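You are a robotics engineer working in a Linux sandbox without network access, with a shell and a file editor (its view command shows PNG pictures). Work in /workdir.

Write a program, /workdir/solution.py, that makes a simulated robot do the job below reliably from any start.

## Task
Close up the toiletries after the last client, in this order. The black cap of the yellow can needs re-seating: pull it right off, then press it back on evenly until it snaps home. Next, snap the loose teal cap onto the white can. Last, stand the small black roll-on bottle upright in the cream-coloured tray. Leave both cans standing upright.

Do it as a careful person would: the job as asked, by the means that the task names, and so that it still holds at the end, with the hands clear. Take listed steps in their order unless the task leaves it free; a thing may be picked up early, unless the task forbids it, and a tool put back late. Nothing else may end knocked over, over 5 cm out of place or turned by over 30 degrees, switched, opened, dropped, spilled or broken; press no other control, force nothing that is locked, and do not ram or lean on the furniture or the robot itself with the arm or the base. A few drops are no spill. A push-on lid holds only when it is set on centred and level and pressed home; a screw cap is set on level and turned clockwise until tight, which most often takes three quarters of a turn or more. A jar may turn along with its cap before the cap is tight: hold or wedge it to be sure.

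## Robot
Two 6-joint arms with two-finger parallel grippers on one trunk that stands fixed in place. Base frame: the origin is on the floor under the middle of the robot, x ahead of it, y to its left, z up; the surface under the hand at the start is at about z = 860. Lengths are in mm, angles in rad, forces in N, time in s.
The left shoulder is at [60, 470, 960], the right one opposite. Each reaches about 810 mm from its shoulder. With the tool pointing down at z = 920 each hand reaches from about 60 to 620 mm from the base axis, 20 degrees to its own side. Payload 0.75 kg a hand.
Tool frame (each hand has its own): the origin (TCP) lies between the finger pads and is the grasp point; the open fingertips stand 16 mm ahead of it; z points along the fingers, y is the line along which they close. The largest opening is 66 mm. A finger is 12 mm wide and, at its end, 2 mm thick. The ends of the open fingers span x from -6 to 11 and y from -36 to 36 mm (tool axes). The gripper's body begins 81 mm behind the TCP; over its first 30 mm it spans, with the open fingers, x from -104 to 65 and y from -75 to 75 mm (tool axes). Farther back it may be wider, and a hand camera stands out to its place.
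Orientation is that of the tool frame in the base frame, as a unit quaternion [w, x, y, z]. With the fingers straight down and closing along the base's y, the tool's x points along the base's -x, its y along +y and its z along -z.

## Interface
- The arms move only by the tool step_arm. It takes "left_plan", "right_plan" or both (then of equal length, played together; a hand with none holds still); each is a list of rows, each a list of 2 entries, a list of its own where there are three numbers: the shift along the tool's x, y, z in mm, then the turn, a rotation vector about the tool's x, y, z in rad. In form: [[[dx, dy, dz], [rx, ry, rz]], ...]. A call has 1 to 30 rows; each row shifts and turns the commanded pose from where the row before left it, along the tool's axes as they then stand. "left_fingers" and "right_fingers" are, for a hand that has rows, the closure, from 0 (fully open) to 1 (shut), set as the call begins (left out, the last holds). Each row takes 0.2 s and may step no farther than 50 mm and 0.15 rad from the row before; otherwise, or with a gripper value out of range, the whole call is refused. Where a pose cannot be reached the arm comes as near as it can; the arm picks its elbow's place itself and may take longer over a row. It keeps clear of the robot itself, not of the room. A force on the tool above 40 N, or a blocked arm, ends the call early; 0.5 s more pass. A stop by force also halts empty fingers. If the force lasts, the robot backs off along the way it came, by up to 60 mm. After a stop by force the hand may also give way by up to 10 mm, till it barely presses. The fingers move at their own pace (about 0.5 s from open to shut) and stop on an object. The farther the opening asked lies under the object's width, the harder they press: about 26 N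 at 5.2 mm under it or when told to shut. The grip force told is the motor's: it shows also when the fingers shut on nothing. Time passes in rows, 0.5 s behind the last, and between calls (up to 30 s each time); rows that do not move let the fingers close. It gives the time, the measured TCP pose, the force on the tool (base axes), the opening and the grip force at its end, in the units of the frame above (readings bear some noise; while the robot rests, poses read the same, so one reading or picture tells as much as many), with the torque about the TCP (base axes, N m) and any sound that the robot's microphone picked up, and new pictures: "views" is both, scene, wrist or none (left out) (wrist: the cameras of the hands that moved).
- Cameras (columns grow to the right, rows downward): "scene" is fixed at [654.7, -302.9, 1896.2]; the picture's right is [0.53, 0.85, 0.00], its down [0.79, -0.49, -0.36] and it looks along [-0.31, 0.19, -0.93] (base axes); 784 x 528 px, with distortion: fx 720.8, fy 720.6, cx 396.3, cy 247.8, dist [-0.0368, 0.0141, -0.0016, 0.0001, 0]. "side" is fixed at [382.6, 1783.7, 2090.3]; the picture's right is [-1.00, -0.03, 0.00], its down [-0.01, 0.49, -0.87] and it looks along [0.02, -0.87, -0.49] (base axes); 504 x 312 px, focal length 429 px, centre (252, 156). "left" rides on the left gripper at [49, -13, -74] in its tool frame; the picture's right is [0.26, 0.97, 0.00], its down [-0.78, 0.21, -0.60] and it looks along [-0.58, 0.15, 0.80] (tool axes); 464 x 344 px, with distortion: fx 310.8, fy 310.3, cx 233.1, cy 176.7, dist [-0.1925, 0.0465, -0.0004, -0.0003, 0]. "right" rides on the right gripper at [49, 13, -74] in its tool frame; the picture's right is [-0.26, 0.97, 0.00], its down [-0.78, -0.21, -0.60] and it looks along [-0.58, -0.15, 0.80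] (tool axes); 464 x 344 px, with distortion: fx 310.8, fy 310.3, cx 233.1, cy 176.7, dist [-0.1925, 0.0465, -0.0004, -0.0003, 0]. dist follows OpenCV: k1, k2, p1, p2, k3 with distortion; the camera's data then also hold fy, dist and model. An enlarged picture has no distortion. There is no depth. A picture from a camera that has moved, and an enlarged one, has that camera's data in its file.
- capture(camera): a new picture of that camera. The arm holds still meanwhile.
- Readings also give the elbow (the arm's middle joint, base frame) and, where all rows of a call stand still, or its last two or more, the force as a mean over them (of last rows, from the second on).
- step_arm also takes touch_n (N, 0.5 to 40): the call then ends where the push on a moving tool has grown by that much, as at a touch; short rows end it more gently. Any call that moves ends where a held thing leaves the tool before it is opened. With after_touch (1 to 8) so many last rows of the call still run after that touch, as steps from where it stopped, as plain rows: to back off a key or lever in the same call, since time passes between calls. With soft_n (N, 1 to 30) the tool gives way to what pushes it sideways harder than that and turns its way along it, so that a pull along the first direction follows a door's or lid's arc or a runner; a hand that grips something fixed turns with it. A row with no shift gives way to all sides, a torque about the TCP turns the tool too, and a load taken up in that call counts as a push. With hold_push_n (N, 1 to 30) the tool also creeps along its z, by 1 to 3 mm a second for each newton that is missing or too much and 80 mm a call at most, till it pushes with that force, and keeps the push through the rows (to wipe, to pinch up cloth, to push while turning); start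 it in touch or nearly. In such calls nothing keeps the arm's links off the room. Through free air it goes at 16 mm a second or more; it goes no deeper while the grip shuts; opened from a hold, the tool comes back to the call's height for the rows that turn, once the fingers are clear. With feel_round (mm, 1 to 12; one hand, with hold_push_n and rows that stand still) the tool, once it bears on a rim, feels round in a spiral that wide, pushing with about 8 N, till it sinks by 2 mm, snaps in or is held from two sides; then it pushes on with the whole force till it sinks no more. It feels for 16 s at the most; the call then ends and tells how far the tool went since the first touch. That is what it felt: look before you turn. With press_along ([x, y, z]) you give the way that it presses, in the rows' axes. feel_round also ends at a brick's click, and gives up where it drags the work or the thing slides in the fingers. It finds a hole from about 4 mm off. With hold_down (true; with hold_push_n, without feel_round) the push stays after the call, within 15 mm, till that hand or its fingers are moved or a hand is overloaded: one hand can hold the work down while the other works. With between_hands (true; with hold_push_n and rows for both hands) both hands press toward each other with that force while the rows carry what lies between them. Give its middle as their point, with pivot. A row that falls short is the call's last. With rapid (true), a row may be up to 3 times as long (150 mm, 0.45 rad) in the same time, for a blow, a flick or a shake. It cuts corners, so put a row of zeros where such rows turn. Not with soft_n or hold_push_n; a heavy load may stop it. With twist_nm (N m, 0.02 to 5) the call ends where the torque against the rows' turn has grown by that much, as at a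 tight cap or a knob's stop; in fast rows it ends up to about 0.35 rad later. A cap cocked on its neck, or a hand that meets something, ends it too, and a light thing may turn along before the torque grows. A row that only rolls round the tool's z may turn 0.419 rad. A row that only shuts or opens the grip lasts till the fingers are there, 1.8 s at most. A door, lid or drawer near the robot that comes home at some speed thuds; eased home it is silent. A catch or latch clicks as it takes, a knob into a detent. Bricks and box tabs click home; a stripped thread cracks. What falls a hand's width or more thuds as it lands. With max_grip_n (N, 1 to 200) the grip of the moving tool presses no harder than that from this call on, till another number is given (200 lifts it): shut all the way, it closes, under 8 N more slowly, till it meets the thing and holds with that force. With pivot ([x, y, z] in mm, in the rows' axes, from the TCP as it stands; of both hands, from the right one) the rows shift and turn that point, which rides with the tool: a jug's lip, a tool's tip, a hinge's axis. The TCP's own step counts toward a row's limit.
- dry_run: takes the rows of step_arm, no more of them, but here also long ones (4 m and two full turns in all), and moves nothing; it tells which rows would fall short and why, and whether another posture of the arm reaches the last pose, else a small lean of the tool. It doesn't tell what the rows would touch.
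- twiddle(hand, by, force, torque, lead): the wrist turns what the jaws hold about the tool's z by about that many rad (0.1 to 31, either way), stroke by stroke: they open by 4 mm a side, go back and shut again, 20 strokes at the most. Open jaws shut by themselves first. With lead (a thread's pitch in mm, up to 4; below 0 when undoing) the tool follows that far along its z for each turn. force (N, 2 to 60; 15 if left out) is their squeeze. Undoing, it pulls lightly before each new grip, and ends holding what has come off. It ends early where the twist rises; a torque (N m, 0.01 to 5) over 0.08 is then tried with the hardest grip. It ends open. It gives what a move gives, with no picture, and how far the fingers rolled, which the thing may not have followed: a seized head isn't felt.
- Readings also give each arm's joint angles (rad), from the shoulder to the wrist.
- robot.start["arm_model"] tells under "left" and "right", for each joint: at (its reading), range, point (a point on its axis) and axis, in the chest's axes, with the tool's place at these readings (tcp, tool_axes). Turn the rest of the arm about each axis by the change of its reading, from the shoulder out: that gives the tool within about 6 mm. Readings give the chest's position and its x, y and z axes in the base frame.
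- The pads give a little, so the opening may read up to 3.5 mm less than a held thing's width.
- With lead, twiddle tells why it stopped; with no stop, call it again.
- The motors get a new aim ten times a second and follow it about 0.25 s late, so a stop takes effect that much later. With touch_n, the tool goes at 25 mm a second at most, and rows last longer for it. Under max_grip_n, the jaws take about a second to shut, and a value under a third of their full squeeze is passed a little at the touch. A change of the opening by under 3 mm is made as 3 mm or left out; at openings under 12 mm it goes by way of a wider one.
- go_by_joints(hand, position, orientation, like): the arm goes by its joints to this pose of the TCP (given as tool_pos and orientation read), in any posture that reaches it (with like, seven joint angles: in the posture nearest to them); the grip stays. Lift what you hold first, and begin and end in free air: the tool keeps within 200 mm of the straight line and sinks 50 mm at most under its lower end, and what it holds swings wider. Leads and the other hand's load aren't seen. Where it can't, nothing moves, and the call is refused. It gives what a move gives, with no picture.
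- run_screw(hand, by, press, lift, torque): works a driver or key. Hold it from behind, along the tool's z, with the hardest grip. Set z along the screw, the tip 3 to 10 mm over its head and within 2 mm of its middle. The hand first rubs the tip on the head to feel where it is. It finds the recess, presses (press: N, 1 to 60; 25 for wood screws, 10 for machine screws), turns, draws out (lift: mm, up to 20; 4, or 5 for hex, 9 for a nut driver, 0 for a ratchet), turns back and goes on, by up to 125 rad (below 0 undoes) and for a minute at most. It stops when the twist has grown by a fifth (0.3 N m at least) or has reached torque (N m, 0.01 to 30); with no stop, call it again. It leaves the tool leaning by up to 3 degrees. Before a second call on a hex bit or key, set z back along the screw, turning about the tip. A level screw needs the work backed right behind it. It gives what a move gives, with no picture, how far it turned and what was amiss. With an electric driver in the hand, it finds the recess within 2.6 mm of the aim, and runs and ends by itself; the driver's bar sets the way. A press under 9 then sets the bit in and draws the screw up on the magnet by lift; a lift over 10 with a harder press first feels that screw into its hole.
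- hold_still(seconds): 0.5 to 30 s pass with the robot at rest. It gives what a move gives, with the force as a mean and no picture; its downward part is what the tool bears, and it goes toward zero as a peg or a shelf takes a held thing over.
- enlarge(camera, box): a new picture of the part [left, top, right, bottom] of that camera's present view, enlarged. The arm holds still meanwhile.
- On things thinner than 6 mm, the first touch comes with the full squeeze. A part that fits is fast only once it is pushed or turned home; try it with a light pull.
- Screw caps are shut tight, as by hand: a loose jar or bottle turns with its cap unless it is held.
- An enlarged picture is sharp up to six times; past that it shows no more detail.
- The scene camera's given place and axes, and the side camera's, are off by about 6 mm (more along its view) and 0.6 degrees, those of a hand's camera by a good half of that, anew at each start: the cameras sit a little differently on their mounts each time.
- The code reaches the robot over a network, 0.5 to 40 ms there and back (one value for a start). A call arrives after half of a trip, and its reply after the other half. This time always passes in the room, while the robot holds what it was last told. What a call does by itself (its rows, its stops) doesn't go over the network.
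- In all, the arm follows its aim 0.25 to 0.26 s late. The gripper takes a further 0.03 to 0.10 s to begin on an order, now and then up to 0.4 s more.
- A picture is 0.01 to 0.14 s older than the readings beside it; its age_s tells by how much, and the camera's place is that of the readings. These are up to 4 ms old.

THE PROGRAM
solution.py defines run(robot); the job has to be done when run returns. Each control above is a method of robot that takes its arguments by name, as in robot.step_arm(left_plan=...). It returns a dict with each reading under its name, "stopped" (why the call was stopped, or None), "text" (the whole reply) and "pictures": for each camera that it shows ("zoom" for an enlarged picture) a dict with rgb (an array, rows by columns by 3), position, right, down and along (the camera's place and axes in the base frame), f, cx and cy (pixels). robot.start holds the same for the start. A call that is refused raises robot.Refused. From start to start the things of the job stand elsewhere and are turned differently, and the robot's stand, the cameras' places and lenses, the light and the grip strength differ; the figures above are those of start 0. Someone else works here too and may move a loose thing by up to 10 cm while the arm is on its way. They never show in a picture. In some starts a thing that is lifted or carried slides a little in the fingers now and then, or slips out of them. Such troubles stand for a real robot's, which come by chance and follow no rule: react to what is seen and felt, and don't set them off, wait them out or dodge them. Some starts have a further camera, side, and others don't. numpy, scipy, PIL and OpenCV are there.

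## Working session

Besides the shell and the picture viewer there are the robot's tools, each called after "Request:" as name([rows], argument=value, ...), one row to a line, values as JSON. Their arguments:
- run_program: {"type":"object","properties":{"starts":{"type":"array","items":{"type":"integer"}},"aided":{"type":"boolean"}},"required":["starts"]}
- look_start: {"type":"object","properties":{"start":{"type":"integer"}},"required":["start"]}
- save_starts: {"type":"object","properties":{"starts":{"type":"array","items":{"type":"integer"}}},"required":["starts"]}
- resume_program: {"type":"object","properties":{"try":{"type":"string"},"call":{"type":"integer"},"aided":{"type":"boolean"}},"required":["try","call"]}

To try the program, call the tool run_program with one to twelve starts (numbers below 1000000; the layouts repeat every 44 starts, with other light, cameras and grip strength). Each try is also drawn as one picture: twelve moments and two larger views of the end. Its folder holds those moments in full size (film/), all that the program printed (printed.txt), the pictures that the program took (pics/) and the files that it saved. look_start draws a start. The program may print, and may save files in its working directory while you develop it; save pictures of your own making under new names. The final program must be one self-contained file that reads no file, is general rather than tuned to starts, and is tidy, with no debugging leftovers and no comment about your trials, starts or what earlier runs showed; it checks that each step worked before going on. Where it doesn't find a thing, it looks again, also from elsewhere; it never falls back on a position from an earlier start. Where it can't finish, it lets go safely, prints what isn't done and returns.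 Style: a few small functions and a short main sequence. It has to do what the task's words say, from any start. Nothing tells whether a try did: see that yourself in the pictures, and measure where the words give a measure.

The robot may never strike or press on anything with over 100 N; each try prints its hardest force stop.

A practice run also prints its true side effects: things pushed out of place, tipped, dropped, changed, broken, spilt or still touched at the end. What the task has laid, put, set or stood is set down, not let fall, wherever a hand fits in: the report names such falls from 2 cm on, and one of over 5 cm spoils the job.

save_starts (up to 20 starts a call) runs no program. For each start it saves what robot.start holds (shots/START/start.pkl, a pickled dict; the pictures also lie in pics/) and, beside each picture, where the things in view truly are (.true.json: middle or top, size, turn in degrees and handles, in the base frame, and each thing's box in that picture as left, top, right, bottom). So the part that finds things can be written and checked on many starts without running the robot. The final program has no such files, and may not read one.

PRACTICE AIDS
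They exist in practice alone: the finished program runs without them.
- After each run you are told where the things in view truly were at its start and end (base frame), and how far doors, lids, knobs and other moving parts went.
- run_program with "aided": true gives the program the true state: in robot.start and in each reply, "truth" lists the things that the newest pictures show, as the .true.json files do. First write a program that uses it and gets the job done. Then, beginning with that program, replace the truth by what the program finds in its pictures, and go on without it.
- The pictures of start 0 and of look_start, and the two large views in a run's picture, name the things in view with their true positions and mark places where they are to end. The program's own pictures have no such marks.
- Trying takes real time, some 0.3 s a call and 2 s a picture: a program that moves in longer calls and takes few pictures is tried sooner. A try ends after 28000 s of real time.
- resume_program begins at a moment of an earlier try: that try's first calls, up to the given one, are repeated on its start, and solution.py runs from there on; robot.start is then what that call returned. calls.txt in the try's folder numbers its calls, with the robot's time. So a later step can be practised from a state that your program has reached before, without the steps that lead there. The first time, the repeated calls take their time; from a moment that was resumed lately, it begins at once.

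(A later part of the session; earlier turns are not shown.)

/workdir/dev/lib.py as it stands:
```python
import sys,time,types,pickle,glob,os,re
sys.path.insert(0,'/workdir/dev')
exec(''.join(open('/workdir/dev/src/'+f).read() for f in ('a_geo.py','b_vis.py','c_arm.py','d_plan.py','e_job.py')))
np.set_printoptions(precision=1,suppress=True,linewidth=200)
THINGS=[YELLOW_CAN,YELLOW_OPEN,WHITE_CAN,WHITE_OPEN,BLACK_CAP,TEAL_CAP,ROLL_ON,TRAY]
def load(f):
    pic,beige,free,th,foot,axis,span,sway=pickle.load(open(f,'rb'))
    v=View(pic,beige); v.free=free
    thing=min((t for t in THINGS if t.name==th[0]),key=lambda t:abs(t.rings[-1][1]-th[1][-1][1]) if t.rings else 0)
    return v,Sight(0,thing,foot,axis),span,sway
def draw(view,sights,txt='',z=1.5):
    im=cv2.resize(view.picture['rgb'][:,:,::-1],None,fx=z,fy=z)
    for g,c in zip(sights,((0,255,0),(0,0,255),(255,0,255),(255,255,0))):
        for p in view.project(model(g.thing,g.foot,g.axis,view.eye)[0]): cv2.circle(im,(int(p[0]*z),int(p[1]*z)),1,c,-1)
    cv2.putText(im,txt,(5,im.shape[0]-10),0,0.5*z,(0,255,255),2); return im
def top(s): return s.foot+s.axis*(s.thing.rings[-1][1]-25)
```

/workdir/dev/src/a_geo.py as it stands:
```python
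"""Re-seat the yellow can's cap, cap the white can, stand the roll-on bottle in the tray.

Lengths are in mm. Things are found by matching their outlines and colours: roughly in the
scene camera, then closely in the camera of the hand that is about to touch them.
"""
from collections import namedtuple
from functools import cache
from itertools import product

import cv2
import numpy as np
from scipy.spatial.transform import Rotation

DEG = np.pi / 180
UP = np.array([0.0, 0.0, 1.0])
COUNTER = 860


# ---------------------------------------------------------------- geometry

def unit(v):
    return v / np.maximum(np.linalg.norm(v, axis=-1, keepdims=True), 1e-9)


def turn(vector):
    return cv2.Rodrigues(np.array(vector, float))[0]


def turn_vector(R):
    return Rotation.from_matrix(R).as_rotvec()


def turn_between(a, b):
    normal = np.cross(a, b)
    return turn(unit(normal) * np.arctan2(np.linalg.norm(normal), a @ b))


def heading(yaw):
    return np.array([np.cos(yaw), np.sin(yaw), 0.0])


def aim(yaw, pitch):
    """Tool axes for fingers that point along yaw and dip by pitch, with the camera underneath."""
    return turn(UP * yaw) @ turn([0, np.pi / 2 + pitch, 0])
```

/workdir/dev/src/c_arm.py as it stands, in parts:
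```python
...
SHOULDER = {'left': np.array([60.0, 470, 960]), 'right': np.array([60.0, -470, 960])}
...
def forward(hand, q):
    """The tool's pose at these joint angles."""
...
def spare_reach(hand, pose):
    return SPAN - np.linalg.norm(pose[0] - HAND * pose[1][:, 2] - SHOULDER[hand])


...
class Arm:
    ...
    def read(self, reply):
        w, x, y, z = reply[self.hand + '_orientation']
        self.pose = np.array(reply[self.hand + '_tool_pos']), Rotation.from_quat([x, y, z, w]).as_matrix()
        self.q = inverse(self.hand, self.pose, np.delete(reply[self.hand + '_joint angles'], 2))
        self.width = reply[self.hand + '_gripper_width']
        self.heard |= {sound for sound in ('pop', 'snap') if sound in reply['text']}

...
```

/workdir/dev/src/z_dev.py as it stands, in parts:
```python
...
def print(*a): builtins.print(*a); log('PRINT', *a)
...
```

Request:
run_program(starts=[7,9,10,11,12,13,15,16,17,18], aided=true)

```text
start 7: the program ran to its end; ended at 335 s after 256 calls; force stops 6, the hardest at 40 N; side effects: dry shampoo/cap is still touched; picture: runs/017_start7/film.png
truly, at the start (base frame, mm): mousse can middle [614.0, -135.0, 950.0], turned 141.0 degrees; dry shampoo can middle [630.0, 22.0, 950.0], turned 36.0 degrees; roll on bottle middle [387.0, -474.0, 904.0], turned -153.0 degrees; sorting tray top [428.0, -260.0, 864.0], turned 163.0 degrees; sorting tray middle [428.0, -260.0, 882.0], turned 163.0 degrees; mousse cap middle [614.0, -135.0, 1035.0], turned 141.0 degrees; dry shampoo cap middle [490.0, 180.0, 884.0], turned -90.0 degrees; bath sponge middle [500.0, -500.0, 876.0]
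truly, at the end (base frame, mm): mousse can middle [618.0, -133.0, 950.0], turned 141.0 degrees; dry shampoo can middle [630.0, 22.0, 950.0], turned 36.0 degrees; roll on bottle middle [387.0, -474.0, 904.0], turned -153.0 degrees; sorting tray top [428.0, -260.0, 864.0], turned 163.0 degrees; dry shampoo cap middle [621.0, 30.0, 1094.0], turned -85.0 degrees; mousse cap middle [618.0, -133.0, 1035.0], turned 140.0 degrees; rechargeable battery middle [730.0, 38.0, 885.0], turned -90.0 degrees; rechargeable battery middle [730.0, -26.0, 885.0], turned -90.0 degrees; rechargeable battery middle [750.0, 6.0, 885.0], turned -90.0 degrees; rechargeable battery middle [750.0, 70.0, 885.0], turned -90.0 degrees; wax tin middle [720.0, 200.0, 895.0], turned -90.0 degrees; electric toothbrush middle [800.0, -180.0, 971.0], turned -90.0 degrees; wax warmer dial middle [823.0, 190.0, 903.0], turned to 0.0 degrees (shut 0.0, open 240.0); battery charger switch middle [882.0, -44.0, 880.0], turned to 0.0 degrees (shut 0.0, open 20.0); nail polish bottle middle [710.0, 300.0, 896.0], turned -70.0 degrees; charger contact spring middle [914.0, 20.0, 883.0], slid to -0.0 (shut 0.0, open 5.0)
truly, parts that move: battery charger switch turns from 0 (shut) to 20 (open) degrees: 0 at the start, 0 to 0 on the way, 0 at the end; water flosser switch turns from 0 (shut) to 20 (open) degrees: -0 at the start, -0 to -0 on the way, -0 at the end; wax warmer dial turns from 0 (shut) to 240 (open) degrees: 0 at the start, 0 to 0 on the way, 0 at the end; charger contact spring slides from 0 (shut) to 5 (open) mm: -0 at the start, -0 to -0 on the way, -0 at the end
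stopped in row 2 (left hand): the force on the tool passed its limit at 40 N (the readings are from after the stop); the commanded pose is now the measured one
stopped in row 2 (left hand): the force on the tool passed its limit at 40 N (the readings are from after the stop); the commanded pose is now the measured one
stopped in row 2 (left hand): the force on the tool passed its limit at 40 N (the readings are from after the stop); the commanded pose is now the measured one
stopped in row 2 (left hand): the force on the tool passed its limit at 40 N (the readings are from after the stop); the commanded pose is now the measured one
stopped in row 2 (left hand): the force on the tool passed its limit at 40 N (the readings are from after the stop); the commanded pose is now the measured one
stopped (left hand): the force on the tool passed its limit at 40 N (the readings are from after the stop); the commanded pose is now the measured one

start 9: the program ran to its end; ended at 185 s after 133 calls; force stops 0; side effects: none; picture: runs/017_start9/film.png
truly, at the start (base frame, mm): mousse can middle [591.0, -56.0, 950.0], turned 23.0 degrees; dry shampoo can middle [472.0, 71.0, 950.0], turned -96.0 degrees; roll on bottle middle [315.0, -544.0, 904.0], turned 146.0 degrees; sorting tray top [381.0, -252.0, 864.0], turned -160.0 degrees; sorting tray middle [381.0, -252.0, 882.0], turned -160.0 degrees; dry shampoo cap middle [440.0, 180.0, 884.0], turned -90.0 degrees; mousse cap middle [591.0, -56.0, 1035.0], turned 23.0 degrees; bath sponge middle [450.0, -500.0, 876.0]
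truly, at the end (base frame, mm): mousse can middle [593.0, -57.0, 950.0], turned 23.0 degrees; dry shampoo can middle [473.0, 70.0, 950.0], turned -96.0 degrees; roll on bottle middle [393.0, -250.0, 908.0], turned -144.0 degrees; sorting tray top [381.0, -252.0, 864.0], turned -160.0 degrees; sorting tray middle [381.0, -252.0, 882.0], turned -160.0 degrees; dry shampoo cap middle [473.0, 70.0, 1035.0], turned -73.0 degrees
truly, parts that move: battery charger switch turns from 0 (shut) to 20 (open) degrees: 0 at the start, 0 to 0 on the way, 0 at the end; charger contact spring slides from 0 (shut) to 5 (open) mm: -0 at the start, -0 to -0 on the way, -0 at the end; wax warmer dial turns from 0 (shut) to 240 (open) degrees: 0 at the start, 0 to 0 on the way, 0 at the end; lipstick drawer slides from 0 (shut) to 400 (open) mm: 0 at the start, 0 to 0 on the way, 0 at the end
done

start 10: the program ran to its end; ended at 162 s after 133 calls; force stops 0; side effects: none; picture: runs/017_start10/film.png
truly, at the start (base frame, mm): mousse can middle [523.0, -78.0, 950.0], turned -51.0 degrees; dry shampoo can middle [514.0, 35.0, 950.0], turned -110.0 degrees; roll on bottle middle [262.0, -359.0, 904.0], turned 158.0 degrees; sorting tray top [515.0, -291.0, 864.0], turned 78.0 degrees; dry shampoo cap middle [390.0, 180.0, 884.0], turned -90.0 degrees; mousse cap middle [523.0, -78.0, 1035.0], turned -51.0 degrees; sorting tray middle [515.0, -291.0, 882.0], turned 78.0 degrees; bath sponge middle [400.0, -500.0, 876.0]; wax tin middle [620.0, 200.0, 895.0], turned -90.0 degrees; rechargeable battery middle [630.0, 38.0, 885.0], turned -90.0 degrees
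truly, at the end (base frame, mm): mousse can middle [528.0, -76.0, 950.0], turned -52.0 degrees; dry shampoo can middle [512.0, 36.0, 950.0], turned -110.0 degrees; roll on bottle middle [524.0, -284.0, 908.0], turned -145.0 degrees; sorting tray top [515.0, -291.0, 864.0], turned 78.0 degrees
truly, parts that move: battery charger switch turns from 0 (shut) to 20 (open) degrees: 0 at the start, 0 to 0 on the way, 0 at the end; charger contact spring slides from 0 (shut) to 5 (open) mm: -0 at the start, -0 to -0 on the way, -0 at the end; wax warmer dial turns from 0 (shut) to 240 (open) degrees: 0 at the start, 0 to 0 on the way, 0 at the end; lipstick drawer slides from 0 (shut) to 400 (open) mm: 0 at the start, 0 to 0 on the way, 0 at the end; water flosser switch turns from 0 (shut) to 20 (open) degrees: -0 at the start, -0 to -0 on the way, -0 at the end
done

start 11: the program ran to its end; ended at 147 s after 121 calls; force stops 0; side effects: none; picture: runs/017_start11/film.png
truly, at the start (base frame, mm): mousse can middle [500.0, -81.0, 950.0], turned -142.0 degrees; dry shampoo can middle [534.0, 94.0, 950.0], turned 127.0 degrees; roll on bottle middle [320.0, -416.0, 904.0], turned -122.0 degrees; sorting tray top [388.0, -246.0, 864.0], turned 3.0 degrees; bath sponge middle [400.0, -450.0, 876.0]; sorting tray middle [388.0, -246.0, 882.0], turned 3.0 degrees; dry shampoo cap middle [390.0, 230.0, 884.0], turned -90.0 degrees; mousse cap middle [500.0, -81.0, 1035.0], turned -142.0 degrees; glass cloth middle [652.0, -482.0, 863.0], its own corners [[534.0, -376.0, 863.0], [544.0, -593.0, 863.0], [763.0, -584.0, 863.0], [754.0, -367.0, 863.0]], 100% lying open; rechargeable battery middle [630.0, 88.0, 885.0], turned -90.0 degrees
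truly, at the end (base frame, mm): mousse can middle [499.0, -82.0, 950.0], turned -142.0 degrees; dry shampoo can middle [536.0, 96.0, 950.0], turned 127.0 degrees; roll on bottle middle [394.0, -243.0, 908.0], turned -141.0 degrees; sorting tray top [388.0, -246.0, 864.0], turned 3.0 degrees; sorting tray middle [388.0, -246.0, 882.0], turned 3.0 degrees
truly, parts that move: battery charger switch turns from 0 (shut) to 20 (open) degrees: 0 at the start, 0 to 0 on the way, 0 at the end; wax warmer dial turns from 0 (shut) to 240 (open) degrees: 0 at the start, 0 to 0 on the way, 0 at the end; charger contact spring slides from 0 (shut) to 5 (open) mm: -0 at the start, -0 to -0 on the way, -0 at the end; water flosser switch turns from 0 (shut) to 20 (open) degrees: -0 at the start, -0 to -0 on the way, -0 at the end
done

start 12: the program ran to its end; ended at 168 s after 135 calls; force stops 0; side effects: none; picture: runs/017_start12/film.png
truly, at the start (base frame, mm): mousse can middle [605.0, -94.0, 950.0], turned 41.0 degrees; dry shampoo can middle [582.0, 49.0, 950.0], turned 36.0 degrees; roll on bottle middle [321.0, -492.0, 904.0], turned 78.0 degrees; sorting tray top [581.0, -359.0, 864.0], turned -85.0 degrees; dry shampoo cap middle [440.0, 130.0, 884.0], turned -90.0 degrees; mousse cap middle [605.0, -94.0, 1035.0], turned 41.0 degrees; sorting tray middle [581.0, -359.0, 882.0], turned -85.0 degrees
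truly, at the end (base frame, mm): mousse can middle [604.0, -93.0, 950.0], turned 40.0 degrees; dry shampoo can middle [581.0, 49.0, 950.0], turned 36.0 degrees; roll on bottle middle [586.0, -361.0, 908.0], turned 143.0 degrees; sorting tray top [581.0, -359.0, 864.0], turned -85.0 degrees
truly, parts that move: battery charger switch turns from 0 (shut) to 20 (open) degrees: 0 at the start, 0 to 0 on the way, 0 at the end; charger contact spring slides from 0 (shut) to 5 (open) mm: -0 at the start, -0 to -0 on the way, -0 at the end; wax warmer dial turns from 0 (shut) to 240 (open) degrees: 0 at the start, 0 to 0 on the way, 0 at the end; lipstick drawer slides from 0 (shut) to 400 (open) mm: 0 at the start, 0 to 0 on the way, 0 at the end; water flosser switch turns from 0 (shut) to 20 (open) degrees: -0 at the start, -0 to -0 on the way, -0 at the end
done

start 13: the program ran to its end; ended at 168 s after 136 calls; force stops 0; side effects: none; picture: runs/017_start13/film.png
truly, at the start (base frame, mm): mousse can middle [519.0, 43.0, 950.0], turned 108.0 degrees; dry shampoo can middle [512.0, 118.0, 950.0], turned 98.0 degrees; roll on bottle middle [316.0, -317.0, 904.0], turned -90.0 degrees; sorting tray top [532.0, -241.0, 864.0], turned 171.0 degrees; bath sponge middle [400.0, -450.0, 876.0]; mousse cap middle [519.0, 43.0, 1035.0], turned 108.0 degrees; dry shampoo cap middle [390.0, 230.0, 884.0], turned -90.0 degrees; sorting tray middle [532.0, -241.0, 882.0], turned 171.0 degrees; glass cloth middle [652.0, -482.0, 863.0], its own corners [[534.0, -376.0, 863.0], [544.0, -593.0, 863.0], [763.0, -584.0, 863.0], [754.0, -367.0, 863.0]], 100% lying open
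truly, at the end (base frame, mm): mousse can middle [522.0, 45.0, 950.0], turned 107.0 degrees; dry shampoo can middle [512.0, 118.0, 950.0], turned 98.0 degrees; roll on bottle middle [541.0, -243.0, 908.0], turned -96.0 degrees; sorting tray top [532.0, -241.0, 864.0], turned 171.0 degrees
truly, parts that move: battery charger switch turns from 0 (shut) to 20 (open) degrees: 0 at the start, 0 to 0 on the way, 0 at the end; wax warmer dial turns from 0 (shut) to 240 (open) degrees: 0 at the start, 0 to 0 on the way, 0 at the end; charger contact spring slides from 0 (shut) to 5 (open) mm: -0 at the start, -0 to -0 on the way, -0 at the end; battery drawer slides from 0 (shut) to 400 (open) mm: 0 at the start, 0 to 0 on the way, 0 at the end; lipstick drawer slides from 0 (shut) to 400 (open) mm: 0 at the start, 0 to 0 on the way, 0 at the end; water flosser switch turns from 0 (shut) to 20 (open) degrees: -0 at the start, -0 to -0 on the way, -0 at the end
done

start 15: the program ran to its end; ended at 140 s after 116 calls; force stops 0; side effects: none; picture: runs/017_start15/film.png
truly, at the start (base frame, mm): mousse can middle [546.0, -86.0, 950.0], turned 11.0 degrees; dry shampoo can middle [502.0, 109.0, 950.0], turned 155.0 degrees; roll on bottle middle [299.0, -593.0, 904.0], turned 115.0 degrees; sorting tray top [345.0, -301.0, 864.0], turned 120.0 degrees; sorting tray middle [345.0, -301.0, 882.0], turned 120.0 degrees; mousse cap middle [546.0, -86.0, 1035.0], turned 11.0 degrees; bath sponge middle [400.0, -550.0, 876.0]; pumice stone middle [580.0, 590.0, 872.0], turned -75.0 degrees; teal gel nail stand middle [580.0, 350.0, 873.0], turned -90.0 degrees; dry shampoo cap middle [390.0, 130.0, 884.0], turned -90.0 degrees; red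 gel nail stand middle [630.0, 450.0, 873.0], turned -90.0 degrees; electric toothbrush middle [700.0, -230.0, 971.0], turned -90.0 degrees
truly, at the end (base frame, mm): mousse can middle [546.0, -87.0, 950.0], turned 10.0 degrees; dry shampoo can middle [503.0, 110.0, 950.0], turned 155.0 degrees; roll on bottle middle [348.0, -308.0, 908.0], turned 81.0 degrees; sorting tray top [345.0, -301.0, 864.0], turned 120.0 degrees; sorting tray middle [345.0, -301.0, 882.0], turned 120.0 degrees
truly, parts that move: wax warmer dial turns from 0 (shut) to 240 (open) degrees: 0 at the start, 0 to 0 on the way, 0 at the end; battery charger switch turns from 0 (shut) to 20 (open) degrees: 0 at the start, 0 to 0 on the way, 0 at the end; charger contact spring slides from 0 (shut) to 5 (open) mm: -0 at the start, -0 to -0 on the way, -0 at the end; battery drawer slides from 0 (shut) to 400 (open) mm: 0 at the start, 0 to 0 on the way, 0 at the end; lipstick drawer slides from 0 (shut) to 400 (open) mm: 0 at the start, 0 to 0 on the way, 0 at the end; water flosser switch turns from 0 (shut) to 20 (open) degrees: -0 at the start, -0 to -0 on the way, -0 at the end
done

start 16: the program ran to its end; ended at 145 s after 119 calls; force stops 0; side effects: none; picture: runs/017_start16/film.png
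truly, at the start (base frame, mm): mousse can middle [442.0, -107.0, 950.0], turned 88.0 degrees; dry shampoo can middle [408.0, 90.0, 950.0], turned 79.0 degrees; roll on bottle middle [315.0, -446.0, 904.0], turned 36.0 degrees; sorting tray top [328.0, -267.0, 864.0], turned -170.0 degrees; mousse cap middle [442.0, -107.0, 1035.0], turned 88.0 degrees; sorting tray middle [328.0, -267.0, 882.0], turned -170.0 degrees; dry shampoo cap middle [390.0, 180.0, 884.0], turned -90.0 degrees; teal gel nail stand middle [580.0, 400.0, 873.0], turned -90.0 degrees; bath sponge middle [400.0, -500.0, 876.0]; pumice stone middle [580.0, 640.0, 872.0], turned -75.0 degrees; red gel nail stand middle [630.0, 500.0, 873.0], turned -90.0 degrees; nail polish bottle middle [610.0, 300.0, 896.0], turned -70.0 degrees
truly, at the end (base frame, mm): mousse can middle [442.0, -108.0, 950.0], turned 88.0 degrees; dry shampoo can middle [408.0, 90.0, 950.0], turned 80.0 degrees; roll on bottle middle [333.0, -266.0, 908.0], turned 6.0 degrees; sorting tray top [328.0, -267.0, 864.0], turned -170.0 degrees; sorting tray middle [328.0, -267.0, 882.0], turned -170.0 degrees; dry shampoo cap middle [408.0, 90.0, 1035.0], turned -76.0 degrees; mousse cap middle [442.0, -108.0, 1035.0], turned 89.0 degrees
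truly, parts that move: battery charger switch turns from 0 (shut) to 20 (open) degrees: 0 at the start, 0 to 0 on the way, 0 at the end; charger contact spring slides from 0 (shut) to 5 (open) mm: -0 at the start, -0 to -0 on the way, -0 at the end; wax warmer dial turns from 0 (shut) to 240 (open) degrees: 0 at the start, 0 to 0 on the way, 0 at the end
done

start 17: the program ran to its end; ended at 47 s after 29 calls; force stops 7, the hardest at 40 N; side effects: mousse is still touched; mousse does not stay where it was left; picture: runs/017_start17/film.png
truly, at the start (base frame, mm): mousse can middle [603.0, -72.0, 950.0], turned -147.0 degrees; dry shampoo can middle [596.0, 151.0, 950.0], turned -53.0 degrees; roll on bottle middle [522.0, -406.0, 904.0], turned 179.0 degrees; sorting tray top [647.0, -244.0, 864.0], turned -84.0 degrees; dry shampoo cap middle [490.0, 180.0, 884.0], turned -90.0 degrees; mousse cap middle [603.0, -72.0, 1035.0], turned -147.0 degrees; sorting tray middle [647.0, -244.0, 882.0], turned -84.0 degrees
truly, at the end (base frame, mm): mousse can middle [603.0, -74.0, 983.0], turned -148.0 degrees; dry shampoo can middle [596.0, 151.0, 950.0], turned -53.0 degrees; roll on bottle middle [522.0, -406.0, 904.0], turned 179.0 degrees; sorting tray top [647.0, -244.0, 864.0], turned -84.0 degrees; mousse cap middle [612.0, -83.0, 1068.0], turned -148.0 degrees; rechargeable battery middle [730.0, -26.0, 885.0], turned -90.0 degrees; rechargeable battery middle [750.0, 6.0, 885.0], turned -90.0 degrees; rechargeable battery middle [730.0, 38.0, 885.0], turned -90.0 degrees; sorting tray middle [647.0, -244.0, 882.0], turned -84.0 degrees; electric toothbrush middle [800.0, -180.0, 971.0], turned -90.0 degrees; rechargeable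 battery middle [750.0, 70.0, 885.0], turned -90.0 degrees; battery charger switch middle [882.0, -44.0, 880.0], turned to 0.0 degrees (shut 0.0, open 20.0); dry shampoo cap middle [490.0, 180.0, 884.0], turned -90.0 degrees; wax tin middle [720.0, 200.0, 895.0], turned -90.0 degrees; battery charger middle [922.0, -10.0, 874.0], turned -90.0 degrees; wax warmer dial middle [823.0, 190.0, 903.0], turned to 0.0 degrees (shut 0.0, open 240.0)
truly, parts that move: wax warmer dial turns from 0 (shut) to 240 (open) degrees: 0 at the start, 0 to 0 on the way, 0 at the end; battery charger switch turns from 0 (shut) to 20 (open) degrees: 0 at the start, 0 to 0 on the way, 0 at the end
stopped in row 2 (left hand): the force on the tool passed its limit at 40 N (the readings are from after the stop); the commanded pose is now the measured one
stopped in row 3 (left hand): the force on the tool passed its limit at 40 N (the readings are from after the stop); the commanded pose is now the measured one
stopped in row 3 (left hand): the force on the tool passed its limit at 40 N (the readings are from after the stop); the commanded pose is now the measured one
stopped in row 3 (left hand): the force on the tool passed its limit at 40 N (the readings are from after the stop); the commanded pose is now the measured one
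stopped in row 3 (left hand): the force on the tool passed its limit at 40 N (the readings are from after the stop); the commanded pose is now the measured one
stopped in row 3 (left hand): the force on the tool passed its limit at 40 N (the readings are from after the stop); the commanded pose is now the measured one
stopped in row 3 (left hand): the force on the tool passed its limit at 40 N (the readings are from after the stop); the commanded pose is now the measured one

start 18: the program ran to its end; ended at 148 s after 119 calls; force stops 0; side effects: none; picture: runs/017_start18/film.png
truly, at the start (base frame, mm): mousse can middle [497.0, -67.0, 950.0], turned -84.0 degrees; dry shampoo can middle [571.0, 18.0, 950.0], turned -153.0 degrees; roll on bottle middle [347.0, -407.0, 904.0], turned -43.0 degrees; sorting tray top [592.0, -255.0, 864.0], turned -103.0 degrees; mousse cap middle [497.0, -67.0, 1035.0], turned -84.0 degrees; dry shampoo cap middle [440.0, 180.0, 884.0], turned -90.0 degrees; sorting tray middle [592.0, -255.0, 882.0], turned -103.0 degrees; bath sponge middle [450.0, -500.0, 876.0]
truly, at the end (base frame, mm): mousse can middle [499.0, -69.0, 950.0], turned -83.0 degrees; dry shampoo can middle [574.0, 14.0, 950.0], turned -153.0 degrees; roll on bottle middle [606.0, -265.0, 908.0], turned -14.0 degrees; sorting tray top [592.0, -255.0, 864.0], turned -103.0 degrees
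truly, parts that move: wax warmer dial turns from 0 (shut) to 240 (open) degrees: 0 at the start, 0 to 0 on the way, 0 at the end; battery charger switch turns from 0 (shut) to 20 (open) degrees: 0 at the start, 0 to 0 on the way, 0 at the end; charger contact spring slides from 0 (shut) to 5 (open) mm: -0 at the start, -0 to -0 on the way, -0 at the end; lipstick drawer slides from 0 (shut) to 400 (open) mm: 0 at the start, 0 to 0 on the way, 0 at the end; water flosser switch turns from 0 (shut) to 20 (open) degrees: -0 at the start, -0 to -0 on the way, -0 at the end
done
```

```bash
cd /workdir; cat > dev/fr.py <<'E'
exec(open('/workdir/dev/lib.py').read())
def jac(hand,q):
    p,R=forward(hand,q); J=np.zeros((6,6))
    for i in range(6):
        p2,R2=forward(hand,q+1e-5*np.eye(6)[i]); J[:3,i]=(p2-p)/1e-5/1000; J[3:,i]=turn_vector(R2@R.T)/1e-5
    return J
np.set_printoptions(precision=2,suppress=True,linewidth=220)
if __name__=='__main__':
  for run,lo,hi in ((sys.argv[1],int(sys.argv[2]),int(sys.argv[3])),):
    rec=pickle.load(open(f'/workdir/runs/{run}/rec.pkl','rb')); last={}
    for n,name,fr,kw,r in rec:
        for h in SHOULDER:
            if h+'_joint angles' not in r: continue
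            q=np.delete(r[h+'_joint angles'],2)
            if (h+'_plan' in kw or kw.get('hand')==h) and lo<=n<=hi:
                J=jac(h,q); W=np.r_[r[h+'_force'],r[h+'_ft_torque']]
                print(n,fr[-1][:6],h[0],'F',W[:3].round(),'tau',J.T@W,'dq',((q-last.get(h,q))*1000).round().clip(-99,99),'sv',np.linalg.svd(J)[1][-2:].round(3),'q4 %.2f'%q[4],'sp %.0f'%spare_reach(h,forward(h,q)),'STOP' if r['stopped'] else '')
            last[h]=q
E
python3 dev/fr.py 017_start17 0 30; dev/lg 017_start7 0 300 | grep -v SEE | grep -n -B4 -A2 "stopped in\|PLAN" | cut -c1-170 | head -60
```

```text
1 jump r F [ 1. 12. 10.] tau [-0.41 -0.08 -4.05 -0.35 -2.1   0.09] dq [0. 0. 0. 0. 0. 0.] sv [0.17 0.16] q4 1.86 sp 142 
2 jump l F [  0. -12.   9.] tau [-0.1   0.24 -3.55  0.03 -1.96  0.05] dq [ 99. -99.  99.  -7. -99. -99.] sv [0.18 0.16] q4 1.86 sp 141 
4 jump l F [-15.  12.  -3.] tau [ 1.12 -1.37  2.74 -0.01  0.91  0.04] dq [-99.  99. -99.  17. -99. -23.] sv [0.13 0.05] q4 -0.17 sp 87 
5 jump l F [ 2. -3.  5.] tau [ 0.4  -3.03 -2.56 -0.09 -0.72 -0.03] dq [ -2.  99.  99. -22. -99.  23.] sv [0.15 0.15] q4 -0.55 sp 120 
7 glide l F [-15.  16.   3.] tau [-0.37 -3.2   1.26 -0.   -0.96 -0.07] dq [ 21.  99. -99.  52.  70.   5.] sv [0.14 0.12] q4 -0.48 sp 80 
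9 glide l F [-20.  18.   2.] tau [ 1.14 -2.99  1.27 -0.04 -0.9   0.05] dq [ -5.  99. -99.  -9.  96.  -3.] sv [0.12 0.1 ] q4 -0.38 sp 50 
11 glide l F [-20.  19.   2.] tau [ 0.77 -2.96  1.08 -0.   -0.9   0.05] dq [ -2.  51. -91.  -2.  44.  -2.] sv [0.11 0.09] q4 -0.34 sp 39 
12 finger l F [-8.  8.  2.] tau [ 0.14 -2.09 -0.16  0.08 -0.7   0.09] dq [-1.  5. -8.  2.  0.  5.] sv [0.11 0.09] q4 -0.34 sp 39 
14 glide l F [  5.  -6. -15.] tau [ 0.16 11.48  6.28  0.04  2.67  0.03] dq [  0. -10.  -9.  -5.  42.   5.] sv [0.1  0.09] q4 -0.30 sp 38 
16 glide l F [ 13. -14. -20.] tau [ 0.24 15.18  7.42 -0.05  3.44 -0.06] dq [  0.  -2. -11.   2.  31.  -1.] sv [0.09 0.08] q4 -0.27 sp 36 
18 glide l F [ 16. -17. -21.] tau [ 0.29 16.54  7.75  0.06  3.62  0.05] dq [ -2.  -2. -15.   1.  40.   0.] sv [0.08 0.07] q4 -0.23 sp 35 
20 glide l F [ 17. -18. -20.] tau [ 0.3  15.71  7.14  0.03  3.27  0.03] dq [  0.  -2. -16.   0.  37.   1.] sv [0.08 0.06] q4 -0.19 sp 33 
22 glide l F [ 14. -16. -20.] tau [ 0.93 15.55  7.39  0.04  3.22  0.07] dq [  0.  -1. -12.  -1.  28.  -3.] sv [0.08 0.05] q4 -0.16 sp 32 
23 glide l F [-22.  20.  -1.] tau [ 1.37 -0.95  2.67  0.03  0.33  0.08] dq [  5. -18.  22.  21. -13. -23.] sv [0.08 0.06] q4 -0.17 sp 34 STOP
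24 glide l F [ 8. -6.  1.] tau [-0.9  -0.16 -1.1  -0.03 -0.14 -0.06] dq [ -3.   4. -29.  -4.  39.   7.] sv [0.08 0.04] q4 -0.14 sp 31 STOP
25 glide l F [ 4. -4.  1.] tau [ 0.04  0.13 -0.43  0.04  0.13  0.05] dq [  0.  -2. -26.  58.  37. -59.] sv [0.08 0.03] q4 -0.10 sp 29 STOP
26 glide l F [ 8. -7.  2.] tau [-1.04 -0.62 -1.39  0.11 -0.28  0.1 ] dq [  0.   0. -21.  -6.  31.   7.] sv [0.07 0.02] q4 -0.07 sp 27 STOP
27 glide l F [ 9. -6.  2.] tau [-1.48 -0.89 -1.59  0.11 -0.37  0.1 ] dq [ 0. -2. -2. -8. 12.  9.] sv [0.07 0.02] q4 -0.06 sp 27 STOP
28 glide l F [ 8. -7.  2.] tau [-0.95 -0.61 -1.39  0.07 -0.31  0.07] dq [ -2.   0. -23.  -7.  28.   7.] sv [0.07 0.01] q4 -0.03 sp 25 STOP
29 glide l F [11. -8.  2.] tau [-1.5  -0.47 -1.61  0.04 -0.45  0.04] dq [ -2.  -2.  -5. -16.  25.  17.] sv [0.07 0.  ] q4 -0.00 sp 24 STOP
1- TRUE Y(614,-135,z860,t0) W(630,22,z860,t0) Ro(387,-474,z860,t0) Tr(428,-260,z860,t0) Bc(614,-135,z1011,t0) Tc(490,180,z860,t0)
2- 1 jump t=3 l [60.3 218.5 1149.2] q5=1.86 F=[2 1 3] w=65.9 e=[0.3 -1.5 -0.8]
3- 2 jump t=4 r [60.8 -216.8 1148.8] q5=1.85 F=[0 14 10] w=65.9 e=[0.8 3.2 -1.2]
4- SURVEY tray [436 -261] 0.62 | yellow can* [618 -138] 0.57 | roll-on [396 -480] 0.48 | white can [635 17] 0.43 | teal cap [492 174] 0.70 |
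5: PLAN hold (19.5 ((right h120/y31/p12 [-120 120 0] 0.8 20) h24/y-48/p42))
6- 4 jump t=28 r [541.5 -184.2 1147] q5=-0.02 F=[2 2 8] w=65.9 e=[0.6 0.2 -1.8]
7- 5 jump t=29 r [541.4 -184.2 1007.9] q5=-0.46 F=[4 3 7] w=65.9 e=[0.5 0.2 -2.1]
--
59- 62 jump t=86 r [549.7 -159.9 1149.2] q5=-0.09 F=[-1 3 -8] w=65.8 e=[-0.9 0.3 -0.8]
60- 63 jump t=89 r [60.5 -218.2 1148.7] q5=1.85 F=[2 2 -8] w=65.8 e=[0.5 1.8 -1.3]
61- TRUE Y(618,-133,z860,t0)
62- SURVEY tray [436 -263] 0.62 | yellow can* [623 -136] 0.58 | roll-on [396 -480] 0.47 | white can [635 17] 0.44 | teal cap [492 174] 0.70 |
63: PLAN transfer (-14.0 (left h25/y-44/p30 h25/y-38/p30))
64- 65 jump t=97 l [565.1 71.8 1143] q5=0.65 F=[-18 14 -9] w=65.9 e=[1 -0.5 -6.3]
65- 66 jump t=98 l [564.3 71.9 1067.6] q5=0.38 F=[18 -16 3] w=65.9 e=[0.2 -0.4 0.8]
--
83- 89 jump t=123 l [498.6 -10.7 1105.9] q5=1.04 F=[-19 24 -13] w=56.6 e=[0.8 -0.5 -7.5]
84- TRUE Tc(498,-15,z1076,t13)
85- 91 glide t=126 l [629.3 25.4 1100.1] q5=0.93 F=[-16 10 -4] w=56.6 e=[-1.6 0.5 -8.4] r=0.7
86- TRUE Tc(629,22,z1079,t1)
87: 93 glide t=129 l [631.6 25.5 1078.3] q5=0.75 F=[-21 17 -11] w=56.6 stops so far: 1, the hardest at 40 N stopped in row 2 (left hand): the force on the tool passed its
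88:PRINT stopped in row 2 (left hand): the force on the tool passed its limit at 40 N (the readings are from after the stop); the commanded pose is now the measured one
89- 94 jump t=130 l [615.6 37.7 1110] q5=0.77 F=[27 -20 9] w=56.6 stops so far: 1, the hardest at 40 N e=[-0.2 -0.1 1.7]
90- 95 jump t=132 l [494.5 181.3 1110.7] q5=0.43 F=[16 -8 4] w=56.6 stops so far: 1, the hardest at 40 N e=[-0.1 0.4 2.4]
--
98-103 glide t=141 l [453.2 220 919.7] q5=0.46 F=[11 -8 -7] w=65.9 stops so far: 1, the hardest at 40 N e=[0.7 -1.1 -0.3] r=0.2
99-104 jump t=144 l [451.9 222 1150] q5=0.55 F=[0 1 -8] w=65.9 stops so far: 1, the hardest at 40 N e=[-1.3 2 0]
100-105 jump t=146 l [60.3 218.5 1148.4] q5=1.85 F=[0 0 -10] w=65.9 stops so far: 1, the hardest at 40 N e=[0.3 -1.5 -1.6]
101- SURVEY tray [436 -261] 0.62 | yellow can* [623 -136] 0.58 | roll-on [396 -480] 0.47 | white can [635 17] 0.43 | teal cap [494 172] 0.70 |
102: PLAN transfer (-14.0 (left h25/y-44/p30 h25/y-38/p30))
103-107 jump t=152 l [565.3 72.2 1142.4] q5=0.64 F=[-18 13 -8] w=65.9 stops so far: 1, the hardest at 40 N e=[1.2 -0.1 -6]
104-108 jump t=154 l [564.3 72.4 1068.2] q5=0.37 F=[21 -13 4] w=65.9 stops so far: 1, the hardest at 40 N e=[0.2 0.1 1.4]
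--
120-129 jump t=176 l [498.1 -11 1106.5] q5=1.05 F=[-19 25 -14] w=56.2 stops so far: 1, the hardest at 40 N e=[0.6 -0.9 -7.1]
121- TRUE Tc(496,-14,z1076,t13)
122-131 glide t=179 l [629.8 26.2 1101] q5=0.92 F=[-7 5 0] w=56.2 stops so far: 1, the hardest at 40 N e=[-0.8 1.1 -7.8] r=0.5
123- TRUE Tc(628,24,z1079,t0)
124:133 glide t=181 l [632.6 24.6 1073.5] q5=0.79 F=[-22 17 -11] w=56.2 stops so far: 2, the hardest at 40 N stopped in row 2 (left hand): the force on the tool passed it
125:PRINT stopped in row 2 (left hand): the force on the tool passed its limit at 40 N (the readings are from after the stop); the commanded pose is now the measured one
126-134 jump t=182 l [616.5 36.9 1104.9] q5=0.80 F=[28 -22 8] w=56.2 stops so far: 2, the hardest at 40 N e=[-0.3 0 1.4]
127-135 jump t=184 l [497.8 176.7 1105.8] q5=0.42 F=[15 -8 5] w=56.2 stops so far: 2, the hardest at 40 N e=[0.5 -0.1 2.3]
--
135-143 glide t=193 l [457 216.8 921.1] q5=0.47 F=[12 -8 -7] w=65.9 stops so far: 2, the hardest at 40 N e=[1.3 -0 0.3] r=0.3
136-144 jump t=196 l [456.1 218.1 1150.6] q5=0.54 F=[-1 -0 -9] w=65.9 stops so far: 2, the hardest at 40 N e=[-0.9 1.3 0.6]
137-145 jump t=198 l [60.5 218.9 1149.1] q5=1.86 F=[2 2 -11] w=65.9 stops so far: 2, the hardest at 40 N e=[0.5 -1.1 -0.9]
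138- SURVEY tray [436 -263] 0.62 | yellow can* [623 -136] 0.58 | roll-on [396 -480] 0.47 | white can [635 17] 0.44 | teal cap [496 167] 0.67 |
139: PLAN transfer (-14.0 (left h25/y-45/p30 h25/y-38/p30))
140-147 jump t=204 l [565.7 71.9 1143.7] q5=0.64 F=[-15 11 -6] w=65.9 stops so far: 2, the hardest at 40 N e=[1.6 -0.4 -5.4]
141-148 jump t=205 l [564.5 72.4 1069.1] q5=0.38 F=[17 -15 4] w=65.9 stops so far: 2, the hardest at 40 N e=[0.4 0.1 2.3]
--
157-169 jump t=227 l [498.3 -11.4 1106.1] q5=1.05 F=[-18 24 -14] w=56.5 stops so far: 2, the hardest at 40 N e=[0.6 -1.3 -7.2]
158- TRUE Tc(497,-15,z1074,t13)
159-171 glide t=230 l [631 24.5 1100.6] q5=0.92 F=[-14 10 -4] w=56.5 stops so far: 2, the hardest at 40 N e=[0.2 -0.5 -7.8] r=0.1
160- TRUE Tc(630,21,z1078,t0)
161:173 glide t=232 l [631.8 26.7 1079.3] q5=0.77 F=[-18 14 -9] w=56.5 stops so far: 3, the hardest at 40 N stopped in row 2 (left hand): the force on the tool passed its
162:PRINT stopped in row 2 (left hand): the force on the tool passed its limit at 40 N (the readings are from after the stop); the commanded pose is now the measured one
163-174 jump t=233 l [615.6 39 1111] q5=0.79 F=[28 -20 9] w=56.5 stops so far: 3, the hardest at 40 N e=[-0.4 0 1.7]
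164-175 jump t=235 l [498.5 173.3 1111.5] q5=0.42 F=[15 -9 4] w=56.5 stops so far: 3, the hardest at 40 N e=[0 -0.1 2.2]
--
172-183 glide t=244 l [458.4 214.5 921.7] q5=0.47 F=[12 -8 -6] w=65.9 stops so far: 3, the hardest at 40 N e=[1.6 -0.3 0.2] r=0.2
```

```bash
cd /workdir; python3 dev/fr.py 017_start7 12 24; echo; dev/lg 017_start12 0 30 | grep -v SEE | cut -c1-150;  python3 dev/fr.py 017_start12 12 24; echo; dev/lg 017_start17 12 24 | cut -c1-150
```

```text
12 finger r F [-13.  -7.   4.] tau [ 0.48 -2.67  1.66 -0.05  0.13 -0.05] dq [-1.  3. -7. -9.  3.  7.] sv [0.16 0.11] q4 -0.40 sp 152 
14 glide r F [ -2.  -1. -13.] tau [-0.24  8.17  6.04  0.05  2.27 -0.07] dq [  1. -28. -16.  21.  51. -21.] sv [0.16 0.1 ] q4 -0.35 sp 149 
16 glide r F [15. 14. -8.] tau [-0.85  5.98 -0.51  0.06  0.71 -0.02] dq [ 99. -57.  75.  20. -21. -21.] sv [0.17 0.1 ] q4 -0.37 sp 164 
18 glide r F [2. 4. 4.] tau [ 0.94 -2.31 -2.63 -0.07 -0.66  0.09] dq [ -2.  19.   4. -20.  -5.  23.] sv [0.17 0.1 ] q4 -0.38 sp 165 
19 glide r F [0. 4. 8.] tau [ 1.29 -4.68 -3.8  -0.18 -1.18  0.05] dq [  0.  24.  10. -17. -53.  16.] sv [0.17 0.11] q4 -0.43 sp 167 
20 relax r F [-2. -3. -6.] tau [-0.19  3.24  2.92 -0.01  0.88 -0.08] dq [0. 0. 0. 2. 0. 0.] sv [0.17 0.11] q4 -0.43 sp 167 
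21 jump l F [-14.  13. -10.] tau [ 0.66  2.35  6.45  0.07  4.36 -0.03] dq [-99.  99. -99.  -4. -99.   5.] sv [0.2  0.12] q4 0.87 sp 78 
22 jump l F [ 13. -16.   5.] tau [ 0.55 -0.24 -5.51  0.07 -3.18 -0.03] dq [  0.  -6.  99.   4. -99.  -5.] sv [0.15 0.14] q4 0.59 sp 123 
24 glide l F [-14.  13.  -4.] tau [ 1.1   1.16  5.56  0.02  3.51 -0.09] dq [-18.  99. -99.  57. -45. -44.] sv [0.15 0.13] q4 0.55 sp 104 

 TRUE Y(605,-94,z860,t0) W(582,49,z860,t0) Ro(321,-492,z860,t0) Tc(440,130,z860,t0) Bc(605,-94,z1011,t0) Tr(581,-359,z860,t0)
 1 jump t=2 r [60.6 -217.4 1148.3] q5=1.86 F=[-1 10 9] w=66.0 e=[0.6 2.6 -1.7]
 2 jump t=3 l [274.7 79.1 1146.1] q5=2.08 F=[14 -27 18] w=66.0 e=[1 -3 -3.9]
 3 jump t=5 l [60 216.9 1149.4] q5=1.86 F=[2 -11 11] w=66.0 e=[-0 -3.1 -0.6]
 SURVEY tray [589 -351] 0.80 | yellow can* [611 -89] 0.63 | roll-on [330 -486] 0.50 | white can [586 54] 0.46 | teal cap [445 135] 0.62 |
 PLAN hold (22.6 ((right h100/y35/p12 [-120 60 0] 0.8 20) h24/y-49/p42))
 5 jump t=22 r [536.9 -139.3 1141.7] q5=-0.00 F=[-1 2 2] w=66.0 e=[-0.5 0.4 -6.6]
 6 jump t=26 r [537.9 -140.4 986.5] q5=-0.48 F=[2 3 7] w=66.0 e=[0.5 -0.7 -3.5]
 8 glide t=28 r [575.5 -143.2 975] q5=-0.50 F=[-13 -6 3] w=66.0 e=[-0.4 0.5 -2.4] r=0.3
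 10 glide t=30 r [603.1 -124.9 966.2] q5=-0.44 F=[-13 -9 1] w=66.0 e=[0.1 -1.6 -3] r=0.6
 12 glide t=31 r [612.2 -114.2 966.4] q5=-0.42 F=[-13 -8 3] w=66.0 e=[-0 0.7 -0.8] r=0.2
 13 take.fingers t=32 r [612.6 -113.7 966.2] q5=-0.42 F=[-11 -9 5] w=48.0
 15 glide t=34 r [612.3 -114.3 981.2] q5=-0.38 F=[0 0 -11] w=48.0 e=[-0.3 -0.6 -3] r=0.3
 TRUE Y(605,-95,z875,t0) Bc(605,-94,z1026,t0)
 17 glide t=36 r [494 -52.9 988.6] q5=-0.50 F=[12 11 -9] w=48.0 e=[0.9 2.1 2.5] r=0.4
 TRUE Y(483,-36,z881,t1) Bc(482,-36,z1032,t1)
 19 glide t=37 r [490.5 -52.9 975.3] q5=-0.56 F=[4 1 4] w=48.0 e=[-1.8 1 -1.7] r=0.3
 20 glide t=38 r [491.7 -52.2 966.5] q5=-0.61 F=[-6 -3 10] w=48.0 e=[-0.6 1.7 7.5] r=1.2
 21 touch_down.relax t=39 r [491.3 -51.7 966.8] q5=-0.61 F=[-1 -0 -5] w=48.0
 22 jump t=41 l [433.8 39.6 1145.6] q5=0.88 F=[-14 16 -9] w=66.0 e=[1.3 0.1 -3.8]
 23 jump t=42 l [432.5 38.5 1066.4] q5=0.60 F=[14 -16 5] w=66.0 e=[-0 -1 0.6]
 TRUE Y(481,-33,z860,t1) Bc(480,-34,z1011,t1)
 25 glide t=44 l [444.2 -6.3 1045.1] q5=0.60 F=[-12 18 -6] w=66.0 e=[0.1 -0.1 -5.7] r=0.6
 TRUE Y(480,-33,z861,t1) Bc(480,-34,z1012,t1)
 27 glide t=46 l [462.9 -32.4 1037.5] q5=0.64 F=[-14 19 -5] w=66.0 e=[-1.8 -0.4 -3.4] r=0.4
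 29 glide t=47 l [472.4 -40.6 1038] q5=0.66 F=[-16 20 -6] w=66.0 e=[-0.2 0.1 -0.5] r=0.3
 30 take.fingers t=48 l [472.9 -41.4 1038.5] q5=0.67 F=[-14 18 0] w=55.4
 TRUE Y(481,-33,z861,t1)
12 glide r F [-13.  -8.   3.] tau [ 0.39 -2.11  1.69 -0.05 -0.21  0.06] dq [  7.  38. -65. -13.  21.   4.] sv [0.16 0.11] q4 -0.42 sp 142 
13 finger r F [-11.  -9.   5.] tau [-1.28 -2.97  1.08  0.09 -0.09 -0.03] dq [ 0.  2. -4.  4.  1. -2.] sv [0.16 0.11] q4 -0.42 sp 142 
15 glide r F [  0.   0. -11.] tau [ 0.23  6.69  4.37 -0.11  1.65  0.03] dq [  0. -31.  -8. -14.  44.  14.] sv [0.16 0.1 ] q4 -0.38 sp 140 
17 glide r F [12. 11. -9.] tau [-0.43  5.78  0.11  0.12  1.19  0.03] dq [ 99. -99.  99.  35. -99. -46.] sv [0.18 0.12] q4 -0.50 sp 195 
19 glide r F [4. 1. 4.] tau [-1.06 -1.92 -2.07  0.18 -0.47 -0.05] dq [  7.  27.  21.  31. -52. -33.] sv [0.18 0.14] q4 -0.56 sp 200 
20 glide r F [-6. -3. 10.] tau [ 1.1  -5.39 -2.16 -0.07 -1.29  0.08] dq [ -4.  29.   2.  -1. -52.   0.] sv [0.18 0.15] q4 -0.61 sp 200 
21 relax r F [-1. -0. -5.] tau [ 0.27  2.68  2.   -0.18  0.85 -0.09] dq [ -1.   0.   0. -18.   0.  11.] sv [0.18 0.15] q4 -0.61 sp 200 
22 jump l F [-14.  16.  -9.] tau [ 0.15  1.78  6.44 -0.    4.58 -0.04] dq [-99.  99. -99.   0. -99.  -2.] sv [0.2  0.12] q4 0.88 sp 75 
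23 jump l F [ 14. -16.   5.] tau [-0.22 -0.26 -5.65 -0.08 -3.31 -0.  ] dq [  4.  -5.  99.  -3. -99.  -1.] sv [0.15 0.14] q4 0.60 sp 121 

 12 take.fingers t=29 l [596.9 -76.9 987.3] q5=-0.34 F=[-8 8 2] w=46.5
 TRUE Y(604,-72,z860,t0) Bc(604,-72,z1011,t0)
 SEE d03 yellow can s=0.52 top=[596.5 -73.4 1040.8] d=[0.3 1.3 -0.9] tilt=[0.4 2.9]
 SEE d04 yellow can s=0.52 top=[596.4 -73.3 1040.7] d=[0.1 1.4 -1] tilt=[0.3 3]
 14 glide t=31 l [597 -77.4 990.6] q5=-0.30 F=[5 -6 -15] w=46.5 e=[0.1 -0.5 -14.7] r=1.4
 TRUE Y(603,-72,z863,t1) Bc(605,-73,z1014,t1)
 SEE d05 yellow can s=0.53 top=[597.4 -74.7 1044] d=[-0.2 -0 -0.1] tilt=[1.4 2]
 SEE d06 yellow can s=0.53 top=[597.4 -74.7 1044] d=[-0.2 0 -0.2] tilt=[1.4 2]
 16 glide t=33 l [597.7 -77.8 990.6] q5=-0.27 F=[13 -14 -20] w=46.5 e=[0.7 -0.4 -18] r=1.1
 TRUE Y(604,-72,z862,t2) Bc(606,-74,z1013,t2)
 SEE d07 yellow can s=0.54 top=[598.9 -75.8 1044] d=[0 -0 0] tilt=[2.2 1.2]
 SEE d08 yellow can s=0.54 top=[598.9 -75.8 1044] d=[0 0 0] tilt=[2.2 1.2]
 18 glide t=35 l [598.6 -78.7 992] q5=-0.23 F=[16 -17 -21] w=46.5 e=[0.9 -0.9 -16.6] r=1.1
 TRUE Y(604,-72,z863,t4) Bc(608,-76,z1013,t4)
 SEE d09 yellow can s=0.52 top=[600.5 -77.4 1045.3] d=[-0 0.1 -0.1] tilt=[3 0.5]
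 SEE d10 yellow can s=0.52 top=[600.5 -77.4 1045.3] d=[-0 0.1 -0.1] tilt=[3 0.5]
 20 glide t=37 l [599 -79.4 993] q5=-0.19 F=[17 -18 -20] w=46.5 e=[0.4 -0.7 -17] r=1.3
 TRUE Y(603,-72,z864,t5) Bc(609,-77,z1014,t5)
 SEE d11 yellow can s=0.54 top=[602 -79.2 1046.5] d=[0.2 -0.3 0.2] tilt=[4 -0.5]
 SEE d12 yellow can s=0.53 top=[602 -79.2 1046.6] d=[0.2 -0.3 0.3] tilt=[4.1 -0.5]
 22 glide t=38 l [599.5 -79.9 994.8] q5=-0.16 F=[14 -16 -20] w=46.5 e=[0.5 -0.5 -12.3] r=0.9
 23 glide t=39 l [595.6 -80.3 999.1] q5=-0.17 F=[-22 20 -1] w=46.5 stops so far: 1, the hardest at 40 N stopped in row 2 (left hand): the force on the
PRINT stopped in row 2 (left hand): the force on the tool passed its limit at 40 N (the readings are from after the stop); the commanded pose is now t
 24 glide t=40 l [598.6 -80.4 1003.3] q5=-0.14 F=[8 -6 1] w=46.5 stops so far: 2, the hardest at 40 N stopped in row 3 (left hand): the force on the t
PRINT stopped in row 3 (left hand): the force on the tool passed its limit at 40 N (the readings are from after the stop); the commanded pose is now t
```

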